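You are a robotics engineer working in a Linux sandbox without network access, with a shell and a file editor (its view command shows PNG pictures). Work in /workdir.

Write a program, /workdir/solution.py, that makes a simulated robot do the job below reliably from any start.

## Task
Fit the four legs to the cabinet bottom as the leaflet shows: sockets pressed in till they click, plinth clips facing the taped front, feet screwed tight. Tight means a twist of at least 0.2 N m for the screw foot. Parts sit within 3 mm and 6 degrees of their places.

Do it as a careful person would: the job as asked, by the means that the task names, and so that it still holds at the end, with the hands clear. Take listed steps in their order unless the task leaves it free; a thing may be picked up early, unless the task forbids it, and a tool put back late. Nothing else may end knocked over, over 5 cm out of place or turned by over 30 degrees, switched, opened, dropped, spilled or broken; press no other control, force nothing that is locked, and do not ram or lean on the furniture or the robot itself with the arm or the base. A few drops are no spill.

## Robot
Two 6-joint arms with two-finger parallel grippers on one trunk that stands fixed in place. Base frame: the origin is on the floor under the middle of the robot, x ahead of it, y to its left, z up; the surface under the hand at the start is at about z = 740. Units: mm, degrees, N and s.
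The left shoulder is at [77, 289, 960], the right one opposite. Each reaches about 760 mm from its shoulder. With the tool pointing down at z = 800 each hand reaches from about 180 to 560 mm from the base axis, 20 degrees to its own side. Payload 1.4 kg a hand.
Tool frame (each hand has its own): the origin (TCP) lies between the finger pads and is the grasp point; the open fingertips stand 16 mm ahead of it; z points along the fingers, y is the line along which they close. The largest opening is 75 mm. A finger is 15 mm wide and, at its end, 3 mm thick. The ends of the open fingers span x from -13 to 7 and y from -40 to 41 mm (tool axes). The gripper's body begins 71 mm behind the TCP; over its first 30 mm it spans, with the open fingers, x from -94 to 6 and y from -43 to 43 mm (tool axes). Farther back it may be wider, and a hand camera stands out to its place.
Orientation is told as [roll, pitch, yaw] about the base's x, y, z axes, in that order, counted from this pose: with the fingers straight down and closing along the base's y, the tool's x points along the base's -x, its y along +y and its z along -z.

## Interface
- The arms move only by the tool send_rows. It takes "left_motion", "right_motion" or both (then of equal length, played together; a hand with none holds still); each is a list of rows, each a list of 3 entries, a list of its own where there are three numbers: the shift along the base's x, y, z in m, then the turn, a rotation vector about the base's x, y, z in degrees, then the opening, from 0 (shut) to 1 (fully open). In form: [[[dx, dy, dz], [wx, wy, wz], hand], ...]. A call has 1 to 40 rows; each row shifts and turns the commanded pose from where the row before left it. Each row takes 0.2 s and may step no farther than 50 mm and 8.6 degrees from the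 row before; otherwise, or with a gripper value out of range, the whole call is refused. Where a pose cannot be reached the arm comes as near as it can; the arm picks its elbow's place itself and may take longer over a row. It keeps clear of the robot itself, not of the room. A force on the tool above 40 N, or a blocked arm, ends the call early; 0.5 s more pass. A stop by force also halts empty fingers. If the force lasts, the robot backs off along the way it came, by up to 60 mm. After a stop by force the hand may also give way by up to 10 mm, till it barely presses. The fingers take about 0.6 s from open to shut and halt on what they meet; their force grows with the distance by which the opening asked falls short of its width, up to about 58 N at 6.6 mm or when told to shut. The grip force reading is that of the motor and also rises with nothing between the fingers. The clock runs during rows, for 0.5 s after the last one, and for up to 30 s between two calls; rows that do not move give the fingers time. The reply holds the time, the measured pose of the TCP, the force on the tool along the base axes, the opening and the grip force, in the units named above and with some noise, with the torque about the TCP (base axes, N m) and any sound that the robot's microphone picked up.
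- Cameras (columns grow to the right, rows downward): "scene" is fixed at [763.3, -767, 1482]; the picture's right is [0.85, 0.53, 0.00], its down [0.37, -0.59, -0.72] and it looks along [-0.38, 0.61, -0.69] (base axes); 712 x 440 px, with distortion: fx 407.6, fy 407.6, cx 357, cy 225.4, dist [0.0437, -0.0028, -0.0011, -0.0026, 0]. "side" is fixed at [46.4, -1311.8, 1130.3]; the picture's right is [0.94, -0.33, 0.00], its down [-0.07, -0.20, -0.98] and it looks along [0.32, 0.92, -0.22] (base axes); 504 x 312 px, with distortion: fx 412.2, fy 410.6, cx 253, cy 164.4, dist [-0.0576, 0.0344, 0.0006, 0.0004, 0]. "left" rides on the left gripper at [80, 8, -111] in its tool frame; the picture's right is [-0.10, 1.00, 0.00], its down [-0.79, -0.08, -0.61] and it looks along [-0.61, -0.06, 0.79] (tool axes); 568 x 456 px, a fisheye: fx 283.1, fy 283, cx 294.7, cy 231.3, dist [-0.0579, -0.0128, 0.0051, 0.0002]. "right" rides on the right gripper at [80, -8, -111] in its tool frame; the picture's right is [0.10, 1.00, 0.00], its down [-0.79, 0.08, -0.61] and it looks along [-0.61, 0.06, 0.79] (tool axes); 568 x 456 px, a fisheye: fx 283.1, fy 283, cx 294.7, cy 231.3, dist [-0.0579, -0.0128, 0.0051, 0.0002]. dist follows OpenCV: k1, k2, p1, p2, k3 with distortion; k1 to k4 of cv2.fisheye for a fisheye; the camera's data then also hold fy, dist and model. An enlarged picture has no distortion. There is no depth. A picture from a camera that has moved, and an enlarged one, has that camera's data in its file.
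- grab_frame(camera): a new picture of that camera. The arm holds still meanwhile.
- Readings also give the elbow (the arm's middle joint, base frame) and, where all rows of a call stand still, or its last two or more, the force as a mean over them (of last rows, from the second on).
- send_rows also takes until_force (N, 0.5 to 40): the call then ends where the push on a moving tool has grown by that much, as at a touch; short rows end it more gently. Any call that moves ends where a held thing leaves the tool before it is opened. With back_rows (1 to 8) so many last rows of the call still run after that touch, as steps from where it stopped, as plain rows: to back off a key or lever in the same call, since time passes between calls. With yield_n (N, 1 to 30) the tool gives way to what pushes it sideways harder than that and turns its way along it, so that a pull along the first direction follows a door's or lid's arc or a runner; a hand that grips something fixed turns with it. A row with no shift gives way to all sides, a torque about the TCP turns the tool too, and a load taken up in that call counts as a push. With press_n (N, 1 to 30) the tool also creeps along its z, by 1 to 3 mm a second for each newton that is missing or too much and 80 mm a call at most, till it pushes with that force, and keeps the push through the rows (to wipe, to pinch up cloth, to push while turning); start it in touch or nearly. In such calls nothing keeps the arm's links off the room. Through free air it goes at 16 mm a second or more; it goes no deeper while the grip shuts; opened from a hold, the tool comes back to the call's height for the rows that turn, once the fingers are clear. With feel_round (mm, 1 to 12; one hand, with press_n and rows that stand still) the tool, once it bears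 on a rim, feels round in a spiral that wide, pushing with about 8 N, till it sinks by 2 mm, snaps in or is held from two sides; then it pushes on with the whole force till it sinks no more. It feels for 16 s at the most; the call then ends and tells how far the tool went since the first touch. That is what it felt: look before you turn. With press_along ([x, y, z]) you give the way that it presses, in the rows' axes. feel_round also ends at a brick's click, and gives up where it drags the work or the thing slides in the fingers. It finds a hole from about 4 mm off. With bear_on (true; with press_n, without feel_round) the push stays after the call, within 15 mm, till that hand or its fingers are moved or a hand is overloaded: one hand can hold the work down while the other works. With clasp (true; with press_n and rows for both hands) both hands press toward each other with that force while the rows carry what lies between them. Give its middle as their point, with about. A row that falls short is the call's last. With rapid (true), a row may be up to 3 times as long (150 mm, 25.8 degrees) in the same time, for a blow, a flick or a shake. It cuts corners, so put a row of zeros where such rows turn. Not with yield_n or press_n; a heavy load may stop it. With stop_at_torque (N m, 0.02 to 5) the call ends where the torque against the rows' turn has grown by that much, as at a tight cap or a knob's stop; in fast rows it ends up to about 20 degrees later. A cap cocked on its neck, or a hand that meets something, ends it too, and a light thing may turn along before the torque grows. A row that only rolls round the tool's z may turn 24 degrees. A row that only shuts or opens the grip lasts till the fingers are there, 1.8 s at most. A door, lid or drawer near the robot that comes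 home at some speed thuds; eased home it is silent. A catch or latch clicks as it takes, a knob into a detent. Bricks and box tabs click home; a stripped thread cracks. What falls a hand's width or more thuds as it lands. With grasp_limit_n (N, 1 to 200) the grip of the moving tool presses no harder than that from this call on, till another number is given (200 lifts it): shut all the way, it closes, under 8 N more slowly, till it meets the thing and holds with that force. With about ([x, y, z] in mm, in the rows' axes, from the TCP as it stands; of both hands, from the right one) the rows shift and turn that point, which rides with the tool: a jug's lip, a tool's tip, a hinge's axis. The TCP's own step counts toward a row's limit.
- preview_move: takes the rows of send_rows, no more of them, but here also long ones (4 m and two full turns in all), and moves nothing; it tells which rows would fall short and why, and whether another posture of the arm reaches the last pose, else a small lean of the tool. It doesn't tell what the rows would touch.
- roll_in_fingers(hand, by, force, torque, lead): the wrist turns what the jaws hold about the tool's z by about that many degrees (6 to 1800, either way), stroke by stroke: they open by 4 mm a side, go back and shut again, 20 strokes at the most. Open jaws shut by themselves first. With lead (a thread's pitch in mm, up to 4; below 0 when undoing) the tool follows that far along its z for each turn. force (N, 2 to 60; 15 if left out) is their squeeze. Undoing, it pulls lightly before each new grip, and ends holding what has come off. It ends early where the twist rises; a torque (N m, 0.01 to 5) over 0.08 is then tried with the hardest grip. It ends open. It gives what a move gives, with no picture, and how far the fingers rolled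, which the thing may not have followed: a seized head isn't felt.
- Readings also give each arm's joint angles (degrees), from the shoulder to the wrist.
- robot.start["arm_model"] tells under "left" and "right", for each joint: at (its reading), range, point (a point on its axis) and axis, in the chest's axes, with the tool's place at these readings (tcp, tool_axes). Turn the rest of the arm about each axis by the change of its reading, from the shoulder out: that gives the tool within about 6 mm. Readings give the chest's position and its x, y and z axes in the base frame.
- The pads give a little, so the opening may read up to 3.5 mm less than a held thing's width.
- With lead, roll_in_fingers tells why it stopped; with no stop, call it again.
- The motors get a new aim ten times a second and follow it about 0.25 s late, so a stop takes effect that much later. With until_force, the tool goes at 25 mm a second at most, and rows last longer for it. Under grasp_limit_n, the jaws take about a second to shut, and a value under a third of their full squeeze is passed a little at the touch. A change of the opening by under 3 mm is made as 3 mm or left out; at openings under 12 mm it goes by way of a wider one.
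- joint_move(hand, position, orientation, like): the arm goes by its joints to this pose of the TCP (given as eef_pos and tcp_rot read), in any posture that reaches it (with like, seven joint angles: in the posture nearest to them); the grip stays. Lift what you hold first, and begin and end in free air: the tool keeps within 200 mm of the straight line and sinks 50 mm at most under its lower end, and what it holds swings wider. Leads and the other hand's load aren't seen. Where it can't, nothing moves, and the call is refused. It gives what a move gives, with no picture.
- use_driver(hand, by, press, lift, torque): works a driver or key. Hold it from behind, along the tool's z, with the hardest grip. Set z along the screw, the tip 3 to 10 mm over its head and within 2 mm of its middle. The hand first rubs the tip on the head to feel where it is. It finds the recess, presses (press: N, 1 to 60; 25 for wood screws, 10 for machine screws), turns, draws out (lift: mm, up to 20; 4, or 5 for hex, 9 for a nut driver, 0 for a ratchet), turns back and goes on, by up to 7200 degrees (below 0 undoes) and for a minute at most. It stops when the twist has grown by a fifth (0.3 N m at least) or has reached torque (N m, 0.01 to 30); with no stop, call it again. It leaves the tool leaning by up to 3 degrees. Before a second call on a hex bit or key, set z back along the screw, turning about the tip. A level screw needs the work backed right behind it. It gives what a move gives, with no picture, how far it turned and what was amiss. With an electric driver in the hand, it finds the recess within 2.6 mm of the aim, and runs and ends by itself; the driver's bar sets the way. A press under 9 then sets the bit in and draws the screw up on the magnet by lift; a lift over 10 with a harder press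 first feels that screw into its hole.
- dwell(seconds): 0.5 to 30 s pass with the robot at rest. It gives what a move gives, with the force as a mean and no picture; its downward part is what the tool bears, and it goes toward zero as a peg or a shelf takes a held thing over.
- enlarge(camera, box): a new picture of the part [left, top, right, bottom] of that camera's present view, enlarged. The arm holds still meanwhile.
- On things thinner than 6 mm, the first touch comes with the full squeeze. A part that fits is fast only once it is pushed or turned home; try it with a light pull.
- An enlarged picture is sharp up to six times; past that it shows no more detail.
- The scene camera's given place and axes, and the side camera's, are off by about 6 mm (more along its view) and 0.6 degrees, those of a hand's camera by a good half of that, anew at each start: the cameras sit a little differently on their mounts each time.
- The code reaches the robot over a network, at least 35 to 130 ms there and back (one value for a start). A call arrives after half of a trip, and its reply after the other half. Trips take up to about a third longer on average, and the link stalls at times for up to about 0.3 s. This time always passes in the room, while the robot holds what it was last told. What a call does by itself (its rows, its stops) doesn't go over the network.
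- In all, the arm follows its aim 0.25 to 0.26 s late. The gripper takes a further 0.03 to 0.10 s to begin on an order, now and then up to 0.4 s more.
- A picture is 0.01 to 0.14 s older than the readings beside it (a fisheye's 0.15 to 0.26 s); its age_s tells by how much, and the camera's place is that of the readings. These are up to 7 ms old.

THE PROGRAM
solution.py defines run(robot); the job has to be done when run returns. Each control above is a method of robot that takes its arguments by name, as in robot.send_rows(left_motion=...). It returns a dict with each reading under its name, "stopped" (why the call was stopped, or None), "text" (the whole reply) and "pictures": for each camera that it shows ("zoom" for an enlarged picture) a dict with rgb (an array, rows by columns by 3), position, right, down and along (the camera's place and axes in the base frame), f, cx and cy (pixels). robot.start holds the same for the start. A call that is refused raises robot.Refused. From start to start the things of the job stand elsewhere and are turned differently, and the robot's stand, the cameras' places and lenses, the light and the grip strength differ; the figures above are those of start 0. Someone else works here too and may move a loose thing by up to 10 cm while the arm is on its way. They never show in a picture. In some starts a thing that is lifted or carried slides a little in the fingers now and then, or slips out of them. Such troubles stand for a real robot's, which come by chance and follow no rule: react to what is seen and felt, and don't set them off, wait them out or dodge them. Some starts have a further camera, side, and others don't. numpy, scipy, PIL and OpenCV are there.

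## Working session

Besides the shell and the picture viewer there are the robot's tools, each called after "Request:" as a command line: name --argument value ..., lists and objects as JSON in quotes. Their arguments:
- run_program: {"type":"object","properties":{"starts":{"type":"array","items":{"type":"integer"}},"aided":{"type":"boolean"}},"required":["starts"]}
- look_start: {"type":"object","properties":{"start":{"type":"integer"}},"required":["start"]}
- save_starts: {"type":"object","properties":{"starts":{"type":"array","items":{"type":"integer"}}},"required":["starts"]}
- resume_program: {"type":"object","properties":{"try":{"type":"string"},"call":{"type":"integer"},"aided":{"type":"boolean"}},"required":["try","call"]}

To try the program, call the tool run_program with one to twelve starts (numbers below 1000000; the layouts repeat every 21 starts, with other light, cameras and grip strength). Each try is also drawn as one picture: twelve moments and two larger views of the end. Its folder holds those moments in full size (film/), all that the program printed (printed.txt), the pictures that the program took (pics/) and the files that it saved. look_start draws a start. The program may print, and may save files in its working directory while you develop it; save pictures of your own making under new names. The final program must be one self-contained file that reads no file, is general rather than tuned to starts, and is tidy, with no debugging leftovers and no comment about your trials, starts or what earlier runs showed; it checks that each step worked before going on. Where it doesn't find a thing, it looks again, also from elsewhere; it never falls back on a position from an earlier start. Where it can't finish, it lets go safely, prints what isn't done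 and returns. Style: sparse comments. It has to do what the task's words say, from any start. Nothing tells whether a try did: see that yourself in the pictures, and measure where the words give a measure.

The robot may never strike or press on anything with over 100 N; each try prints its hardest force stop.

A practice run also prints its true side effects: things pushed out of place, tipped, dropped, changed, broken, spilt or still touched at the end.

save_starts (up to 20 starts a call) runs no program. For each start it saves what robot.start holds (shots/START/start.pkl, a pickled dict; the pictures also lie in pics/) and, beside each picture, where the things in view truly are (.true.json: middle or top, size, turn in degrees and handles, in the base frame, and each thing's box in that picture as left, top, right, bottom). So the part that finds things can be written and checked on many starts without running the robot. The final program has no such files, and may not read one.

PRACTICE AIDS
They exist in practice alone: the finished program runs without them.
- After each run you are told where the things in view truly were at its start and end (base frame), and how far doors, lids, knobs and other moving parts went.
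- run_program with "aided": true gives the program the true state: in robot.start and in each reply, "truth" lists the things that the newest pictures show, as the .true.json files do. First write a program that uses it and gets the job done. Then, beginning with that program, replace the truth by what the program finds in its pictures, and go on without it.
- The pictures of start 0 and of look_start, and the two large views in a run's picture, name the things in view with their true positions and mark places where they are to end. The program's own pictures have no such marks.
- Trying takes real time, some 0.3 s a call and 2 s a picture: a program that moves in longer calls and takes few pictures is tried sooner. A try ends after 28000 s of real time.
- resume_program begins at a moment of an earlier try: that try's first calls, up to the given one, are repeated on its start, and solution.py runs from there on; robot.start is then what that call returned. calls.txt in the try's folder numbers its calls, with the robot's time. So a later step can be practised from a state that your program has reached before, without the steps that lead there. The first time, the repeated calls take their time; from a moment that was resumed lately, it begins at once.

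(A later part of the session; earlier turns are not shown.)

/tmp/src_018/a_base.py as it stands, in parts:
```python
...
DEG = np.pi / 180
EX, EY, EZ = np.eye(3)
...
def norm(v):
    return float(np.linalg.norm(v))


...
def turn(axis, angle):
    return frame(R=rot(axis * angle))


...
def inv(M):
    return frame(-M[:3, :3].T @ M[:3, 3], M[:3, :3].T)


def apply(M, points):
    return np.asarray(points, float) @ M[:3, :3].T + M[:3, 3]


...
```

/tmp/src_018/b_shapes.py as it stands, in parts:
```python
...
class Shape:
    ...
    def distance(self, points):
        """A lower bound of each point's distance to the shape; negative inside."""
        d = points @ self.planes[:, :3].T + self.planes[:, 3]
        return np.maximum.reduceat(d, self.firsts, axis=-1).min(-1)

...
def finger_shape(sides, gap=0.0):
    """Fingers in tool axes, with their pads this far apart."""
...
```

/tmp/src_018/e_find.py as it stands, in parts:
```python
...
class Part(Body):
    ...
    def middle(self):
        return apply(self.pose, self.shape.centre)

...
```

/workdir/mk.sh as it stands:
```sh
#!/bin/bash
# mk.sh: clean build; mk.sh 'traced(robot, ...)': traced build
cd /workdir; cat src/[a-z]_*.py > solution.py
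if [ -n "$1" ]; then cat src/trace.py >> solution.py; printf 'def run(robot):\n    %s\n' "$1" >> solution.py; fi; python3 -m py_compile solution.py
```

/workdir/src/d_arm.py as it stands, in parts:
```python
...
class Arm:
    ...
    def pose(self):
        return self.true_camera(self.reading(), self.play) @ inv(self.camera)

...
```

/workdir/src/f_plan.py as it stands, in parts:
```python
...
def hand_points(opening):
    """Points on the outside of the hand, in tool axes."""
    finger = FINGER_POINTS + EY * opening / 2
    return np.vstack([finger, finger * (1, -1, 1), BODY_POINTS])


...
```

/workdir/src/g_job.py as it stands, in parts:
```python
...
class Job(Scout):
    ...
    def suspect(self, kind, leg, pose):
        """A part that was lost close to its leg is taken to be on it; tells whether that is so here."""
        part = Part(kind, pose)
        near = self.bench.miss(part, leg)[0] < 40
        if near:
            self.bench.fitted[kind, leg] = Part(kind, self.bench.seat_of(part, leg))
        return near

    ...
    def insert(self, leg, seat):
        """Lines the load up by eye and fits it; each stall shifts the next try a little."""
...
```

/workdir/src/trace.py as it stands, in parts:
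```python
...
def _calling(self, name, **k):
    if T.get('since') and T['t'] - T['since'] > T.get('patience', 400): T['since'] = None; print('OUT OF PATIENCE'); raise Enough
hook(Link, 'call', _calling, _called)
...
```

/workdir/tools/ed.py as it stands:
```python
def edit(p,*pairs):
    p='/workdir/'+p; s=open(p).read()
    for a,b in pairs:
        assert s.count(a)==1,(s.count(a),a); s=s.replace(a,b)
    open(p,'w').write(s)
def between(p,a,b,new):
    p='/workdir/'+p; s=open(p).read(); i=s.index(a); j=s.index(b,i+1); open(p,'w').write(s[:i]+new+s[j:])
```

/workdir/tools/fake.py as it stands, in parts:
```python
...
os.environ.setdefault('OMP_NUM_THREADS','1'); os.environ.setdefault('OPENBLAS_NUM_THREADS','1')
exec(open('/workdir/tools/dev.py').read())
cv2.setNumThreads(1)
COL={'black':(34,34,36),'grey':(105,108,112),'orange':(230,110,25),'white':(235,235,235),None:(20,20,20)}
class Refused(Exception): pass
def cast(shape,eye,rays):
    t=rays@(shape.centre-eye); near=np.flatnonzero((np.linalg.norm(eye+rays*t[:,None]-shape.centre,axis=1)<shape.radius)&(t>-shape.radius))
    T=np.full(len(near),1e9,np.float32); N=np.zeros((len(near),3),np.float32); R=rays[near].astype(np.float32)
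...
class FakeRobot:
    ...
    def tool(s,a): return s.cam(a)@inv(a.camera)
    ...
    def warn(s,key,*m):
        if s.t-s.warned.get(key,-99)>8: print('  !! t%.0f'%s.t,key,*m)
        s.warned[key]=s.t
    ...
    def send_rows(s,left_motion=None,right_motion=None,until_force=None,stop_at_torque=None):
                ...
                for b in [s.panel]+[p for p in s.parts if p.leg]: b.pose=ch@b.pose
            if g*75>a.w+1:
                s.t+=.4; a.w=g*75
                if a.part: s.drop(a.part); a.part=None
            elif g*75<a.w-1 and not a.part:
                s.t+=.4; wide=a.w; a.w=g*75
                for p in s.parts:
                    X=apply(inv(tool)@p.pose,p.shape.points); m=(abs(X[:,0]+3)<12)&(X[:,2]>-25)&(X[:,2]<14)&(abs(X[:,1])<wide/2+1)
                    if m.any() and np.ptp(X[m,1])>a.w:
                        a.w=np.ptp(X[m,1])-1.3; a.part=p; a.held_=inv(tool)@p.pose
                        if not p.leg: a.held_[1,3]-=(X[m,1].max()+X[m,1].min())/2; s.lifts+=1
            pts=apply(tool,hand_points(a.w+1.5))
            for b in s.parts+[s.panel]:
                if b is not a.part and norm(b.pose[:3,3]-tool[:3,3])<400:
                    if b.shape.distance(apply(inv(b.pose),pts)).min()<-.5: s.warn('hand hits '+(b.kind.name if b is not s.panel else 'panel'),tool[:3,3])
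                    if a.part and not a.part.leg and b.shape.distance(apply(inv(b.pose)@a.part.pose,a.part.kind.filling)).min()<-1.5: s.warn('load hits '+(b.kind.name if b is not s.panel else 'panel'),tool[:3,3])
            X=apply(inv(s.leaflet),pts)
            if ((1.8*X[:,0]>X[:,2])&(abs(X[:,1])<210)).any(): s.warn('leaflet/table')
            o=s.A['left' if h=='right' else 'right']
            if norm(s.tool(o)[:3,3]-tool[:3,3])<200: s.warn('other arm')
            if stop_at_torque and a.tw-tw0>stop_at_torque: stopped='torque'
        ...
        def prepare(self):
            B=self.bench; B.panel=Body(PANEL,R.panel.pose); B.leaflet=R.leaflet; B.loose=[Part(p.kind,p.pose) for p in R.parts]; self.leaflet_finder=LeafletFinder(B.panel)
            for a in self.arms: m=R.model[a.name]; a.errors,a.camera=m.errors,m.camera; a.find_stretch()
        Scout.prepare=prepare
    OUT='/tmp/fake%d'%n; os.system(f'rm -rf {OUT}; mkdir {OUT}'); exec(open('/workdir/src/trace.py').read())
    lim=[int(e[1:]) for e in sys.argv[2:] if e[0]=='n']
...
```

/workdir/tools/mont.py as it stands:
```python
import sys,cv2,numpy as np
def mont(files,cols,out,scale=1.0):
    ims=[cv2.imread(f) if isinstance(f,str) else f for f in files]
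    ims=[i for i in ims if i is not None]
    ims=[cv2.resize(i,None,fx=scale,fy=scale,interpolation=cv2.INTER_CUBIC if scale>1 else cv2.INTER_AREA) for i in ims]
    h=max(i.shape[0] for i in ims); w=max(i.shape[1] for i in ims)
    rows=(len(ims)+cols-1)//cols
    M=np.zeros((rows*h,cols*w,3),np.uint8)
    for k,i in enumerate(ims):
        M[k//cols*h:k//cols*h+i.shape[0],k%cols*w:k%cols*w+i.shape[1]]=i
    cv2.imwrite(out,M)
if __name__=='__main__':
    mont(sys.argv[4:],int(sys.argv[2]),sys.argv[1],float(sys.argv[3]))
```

```bash
cd /workdir && python3 - <<'E'
import sys; sys.path.insert(0,'tools')
from ed import *
edit('tools/fake.py',
("""            pts=apply(tool,hand_points(a.w+1.5))
""","""            if a.part and a.part.kind is FOOT and a.part.screw>20 and not hasattr(a.part,'shook'):
                a.part.shook=1
                for c in s.parts:
                    if c.kind is CLIP and c.leg==a.part.leg: c.pose=c.pose@turn(EZ,s.rng.choice([-1,1])*s.rng.uniform(5,14)*DEG)
            for c in s.parts:
                if c.kind is CLIP and c.leg and a.w<1 and norm(c.pose[:3,3]-tool[:3,3])<70:
                    for k in np.arange(0,20,.25)[:,None]*(1,-1):
                        ok=[x for x in k if SHUT.distance(apply(inv(tool)@c.pose@turn(EZ,x*DEG),c.shape.points)).min()>0]
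                        if ok: c.pose=c.pose@turn(EZ,ok[0]*DEG); break
                    else: s.warn('jam')
            pts=apply(tool,hand_points(a.w+1.5))
"""),
("class Refused(Exception): pass\n","class Refused(Exception): pass\nSHUT=finger_shape((-1,1))\n"),
("if m.any() and np.ptp(X[m,1])>a.w:","if m.any() and np.ptp(X[m,1])>a.w and abs(tool[2,3]-p.middle()[2])<60:"))
E
(python3 tools/fake.py 14 quick > /tmp/f14.txt 2>&1 &  python3 tools/fake.py 8 quick > /tmp/f8.txt 2>&1; wait); cat /tmp/f14.txt /tmp/f8.txt; sed -n '/== square/,$p' /tmp/fake14/dev.txt /tmp/fake8/dev.txt | cut -c1-170 | grep -v turn | head -70
```

```text
  !! t433 force [10.6  7.   5.9 -2.3  3.4  0. ]
  !! t881 hand hits clip [510.1  68.5 799.6]
All four legs are fitted.
BAD foot (-92, -104) [ -92. -104.   82.] -60.1596916537826 1.0171404197112435
END 14 sim 946 calls 274 pics 63 cpu 91
  !! t22 force [-14.6   9.   45.3  -4.8  -7.7   0. ]
  !! t128 force [-45.9 -22.7   0.    6.2 -12.5   0. ]
  !! t128 misses tube [-3. -1.] -0.46086074788315573
  !! t160 force [-15.4   3.6   0.   -1.   -4.5   0. ]
  !! t160 misses tube [-1.4  2. ] 120.59365938464867
  !! t210 force [12.1 17.6  0.  -4.9  3.4  0. ]
  !! t481 force [18.3  2.7  4.4 -1.6  4.4  3.1]
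  !! t641 force [-13.6  -2.1   0.7  -0.4  -3.8   2.3]
All four legs are fitted.
BAD foot (92, 104) [ 92. 104.  82.] 45.25133561695508 2.2849618431117773
BAD foot (92, -104) [  92. -104.   82.] 75.0277163950018 3.1373062816851096
END 8 sim 1001 calls 308 pics 65 cpu 92
 295  858 == square (92, -104) real 74
 298  867  fitted True [-0.1 -0.4 -0.   0.   0.  -8.8] 0.94 
 302  879  fitted True [-0.4 -0.3  0.1  0.2 -0.  -8.8] 0.95 
 303  880 >>>   !! t881 hand hits clip [510.1  68.5 799.6]
 305  882  fitted True [-0.2 -0.5  0.1  0.2 -0.1 -8.6] 0.94 
 307  884  fitted True [-0.1 -0.3  0.1  0.4 -0.1 -1.5] 0.94 
 309  885  fitted True [-0.2 -0.4  0.   0.3 -0.1  0. ] 0.94 
 310  889  pushed r(517 72 800 h50 t54 r18 room68) cost 3.5 [-35.  -26.6  14.2]
 313  899  fitted True [-0.  -0.   0.1  0.3  0.  -0.1] 0.94 
 313  899 == square (-92, -104) real 82
 316  909  fitted True [ 0.  -0.4  0.1 -0.3 -0.   6.1] 0.94 
 320  921  fitted True [-0.2 -0.4  0.1 -0.2 -0.1  6.1] 0.94 
 323  924  fitted True [-0.  -0.3  0.  -0.1 -0.1  6. ] 0.93 
 325  926  fitted True [-0.2 -0.3  0.  -0.1 -0.1  4.1] 0.93 
 327  927  fitted True [-0.1 -0.3 -0.  -0.1 -0.  -0.1] 0.92 
 328  931  pushed l(514 -42 800 h-54 t54 r-18 room87) cost 3.5 [ 35.  -26.6  14.2]
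 331  941  fitted True [ 0.1 -0.3  0.1 -0.3 -0.1 -0.5] 0.93 
 332  946 >>> All four legs are fitted.
 332  946 END real 91
 332  946 >>> BAD foot (-92, -104) [ -92. -104.   82.] -60.1596916537826 1.0171404197112435
 332  946 >>> END 14 sim 946 calls 274 pics 63 cpu 91
   0    0 == socket (92, -104) real 0
   0    0  choose (446.6 436.2 760.5 y97.7 l0.4) l(446 434 782 h68 t45 r0 room75) w38 cpu 0.2
   3    7  loose [ 0.  -0.   0.1 -0.  -0.   0.1] 0.96 
   3    7  choose (446.6 436.2 760.6 y97.8 l0.4) l(446 434 782 h68 t45 r-0 room75) w38 cpu 0.0
   5   10  reach True [ 0.  -0.1  0.  -0.1  0.1 -0. ]
   6   11  squeeze True F[0 0 0] T0.00 w36.8
   7   13  dest (True, True, '(570.6 -30.2 758.0 y8.0 l0.0)', 'l(568 -29 780 h-22 t45 r0 room19)') cpu 0.0
   9   17  load False [ 0.  -0.   0.1  0.1 -0.2  0.1] 0.88 
   9   17  seat [-0.8  0.3  0.4  0.   0.  -0.3] 0.97 [-0.4  0.8  0.2 -0.2  0.1 -0.3]
  12   22    ! None snap
  12   22  sink True [ 0.  0. 14. -0.  0.  0.] -> [ 1.  -0.4 -0.5 -0.1 -0.1 -1.6] calls 2 F[0 0 0] T0.00 w36.8
  12   22 >>>   !! t22 force [-14.6   9.   45.3  -4.8  -7.7   0. ]
  13   25  press True (91.2 -105.3 -0.1 y-2.6 l0.2) F[0 0 0] T0.00 w36.8
  13   25  release (91.2 -105.3 -0.1 y-2.6 l0.2) F[0 0 0] T0.00 w36.8
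  15   29  fitted True [-0.5 -0.7  0.   0.1 -0.  -0. ] 0.94 
  15   29 == socket (92, 104) real 3
  15   29  choose (460.6 342.2 759.5 y97.8 l0.4) l(460 339 782 h68 t25 r0 room92) w38 cpu 0.1
  17   34  loose [ 0.1 -0.   0.1  0.  -0.1 -0. ] 0.96 
  17   34  choose (460.7 342.1 759.6 y97.8 l0.4) l(460 339 782 h68 t25 r0 room92) w38 cpu 0.0
  19   37  reach True [ 0.  0.  0. -0. -0. -0.]
  20   39  squeeze True F[0 0 0] T0.00 w36.8
  21   40  dest (True, True, '(541.6 175.8 758.0 y8.0 l0.0)', 'l(539 177 781 h-22 t25 r0 room49)') cpu 0.0
  23   45  load False [ 0.1  0.   0.  -0.1  0.1 -0.1] 0.92 
  23   45  seat [-0.2  0.   0.1  0.   0.  -0. ] 0.71 [-0.3  0.1  0.2 -0.   0.  -0. ]
  26   49  sink True [-0.  -0.  14.1 -0.  -0.1  0.1] -> [-0.2 -1.3  5.2  0.   0.  -0.6] calls 2 F[0 0 0] T0.00 w36.8
  27   52    ! None snap
  27   52  press True (92.0 104.2 0.0 y-1.1 l0.1) F[0 0 0] T0.00 w36.8
  27   52  release (92.0 104.2 0.0 y-1.1 l0.1) F[0 0 0] T0.00 w36.8
  29   55  fitted True [-0.4  0.   0.3 -0.   0.1 -0.1] 0.93 
  29   55 == socket (-92, -104) real 6
  29   55  choose (557.7 355.8 759.8 y98.1 l0.3) l(555 355 783 h8 t25 r0 room48) w38 cpu 0.0
  31   59  loose [-0.2 -0.   0.2 -0.   0.1  0.1] 0.96 
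  31   59  choose (557.5 355.7 760.0 y98.1 l0.3) l(555 355 783 h8 t25 r0 room48) w38 cpu 0.0
  33   62  reach True [-0.  -0.  -0.1  0.   0.   0. ]
  34   64  squeeze True F[0 0 0] T0.00 w36.8
  35   65  dest (True, True, '(388.4 -55.8 758.0 y8.0 l0.0)', 'l(388 -53 781 h-82 t25 r0 room56)') cpu 0.0
  37   70  load False [-0.1  0.1  0.3 -0.1 -0.1  0.1] 0.92 
  37   70  seat [-0.1  0.1  0.2  0.   0.  -0.1] 0.92 [ 0.1 -0.  -0.  -0.1 -0.  -0.1]
  40   74  sink True [ 0.1  0.2 13.9  0.  -0.   0. ] -> [-0.2 -0.6  5.4 -0.  -0.1 -0.4] calls 2 F[0 0 0] T0.00 w36.8
  41   77    ! None snap
  41   77  press True (-92.2 -104.3 0.0 y-1.0 l0.3) F[0 0 0] T0.00 w36.8
  41   77  release (-92.2 -104.3 0.0 y-1.0 l0.3) F[0 0 0] T0.00 w36.8
  43   81  fitted True [-0.4  0.1  0.5  0.1 -0.  -0. ] 0.91 
  43   81 == socket (-92, 104) real 9
  43   81  choose (544.2 449.7 760.3 y97.7 l0.4) l(541 449 783 h8 t25 r0 room46) w38 cpu 0.0
  45   86  loose [-0.2  0.1  0.3  0.  -0.  -0. ] 0.96 
  45   86  choose (544.0 449.8 760.5 y97.7 l0.4) l(541 449 783 h8 t25 r0 room47) w38 cpu 0.0
  47   90  reach True [ 0.1 -0.   0.1 -0.   0.  -0. ]
  48   91  squeeze True F[0 0 0] T0.00 w36.8
```

```bash
cd /workdir && sed -i "s/T.get('patience', 400)/T.get('patience', 450)/" src/trace.py && ./mk.sh 'traced(robot)'
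(mkdir -p /tmp/old && rm -rf /tmp/old/* && mkdir /tmp/old/tools && sed "s#/workdir/src#/tmp/src_018#" tools/dev.py > /tmp/old/tools/dev.py && sed "s#/workdir/tools/dev.py#/tmp/old/tools/dev.py#; s#/workdir/src/trace.py#/tmp/src_018/trace.py#; s#; a.find_stretch()##; s#/tmp/fake%d#/tmp/oldfake%d#" tools/fake.py > /tmp/old/fake.py && python3 /tmp/old/fake.py 8 quick n8)
```

```text
  !! t22 force [-12.4   7.3  27.3  -3.5  -5.8   0. ]
  !! t127 force [-45.9 -22.7   0.    6.2 -12.5   0. ]
  !! t128 misses tube [-3. -1.] -0.46086074788313397
  !! t159 force [-16.4   3.8   0.   -1.1  -4.8   0. ]
  !! t159 misses tube [-1.3  1.7] 120.65858508340499
Not done: clip at (-92, -104), clip at (92, -104), foot at (-92, -104), foot at (92, -104), foot at (-92, 104), foot at (92, 104)
BAD clip None [-54.7 280.  -11.2] -90.1352214823796 0
BAD clip None [-54.6 374.9  -9.5] -90.41226137661963 0
BAD foot None [-177.7 -339.6   -9.6] -62.447014677667056 0
BAD foot None [ -17.4 -325.7   -9.1] 15.653304033421072 0
BAD foot None [  46.8 -416.5  -10.1] -8.71939336005343 0
BAD foot None [ -71.6 -428.3    0.8] -123.33899992871046 0
END 8 sim 222 calls 98 pics 24 cpu 23
```

```bash
cd /workdir && ls && wc -l src/*.py && tail -5 solution.py && cat mk.sh && ls runs | tail -20
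```

```text
__pycache__
mk.sh
pics
runs
shots
solution.py
src
start0
tools
v
   113 src/a_base.py
   198 src/b_shapes.py
   252 src/c_vision.py
   445 src/d_arm.py
    35 src/devlog.py
    27 src/e1.py
    25 src/e10.py
    15 src/e11.py
    39 src/e2.py
    39 src/e3.py
    26 src/e4.py
    40 src/e5.py
    61 src/e6.py
    34 src/e7.py
    39 src/e8.py
    45 src/e9.py
   218 src/e_find.py
   379 src/f_plan.py
   685 src/g_job.py
    36 src/kin0.py
   119 src/trace.py
  2870 total
        except Enough: pass
        except Exception: print(traceback.format_exc(limit=-4))
    job.report(); keep(job); say('END real %.0f' % (time.time() - T['t0']))
def run(robot):
    traced(robot)
#!/bin/bash
# mk.sh: clean build; mk.sh 'traced(robot, ...)': traced build
cd /workdir; cat src/[a-z]_*.py > solution.py
if [ -n "$1" ]; then cat src/trace.py >> solution.py; printf 'def run(robot):\n    %s\n' "$1" >> solution.py; fi; python3 -m py_compile solution.py
016_start17
016_start19
016_start4
016_start7
017_start13
018_start21
018_start24
018_start25
018_start27
018_start28
018_start29
018_start31
018_start34
018_start36
018_start38
018_start39
018_start40
019_start31
020_start31
021_start31
```

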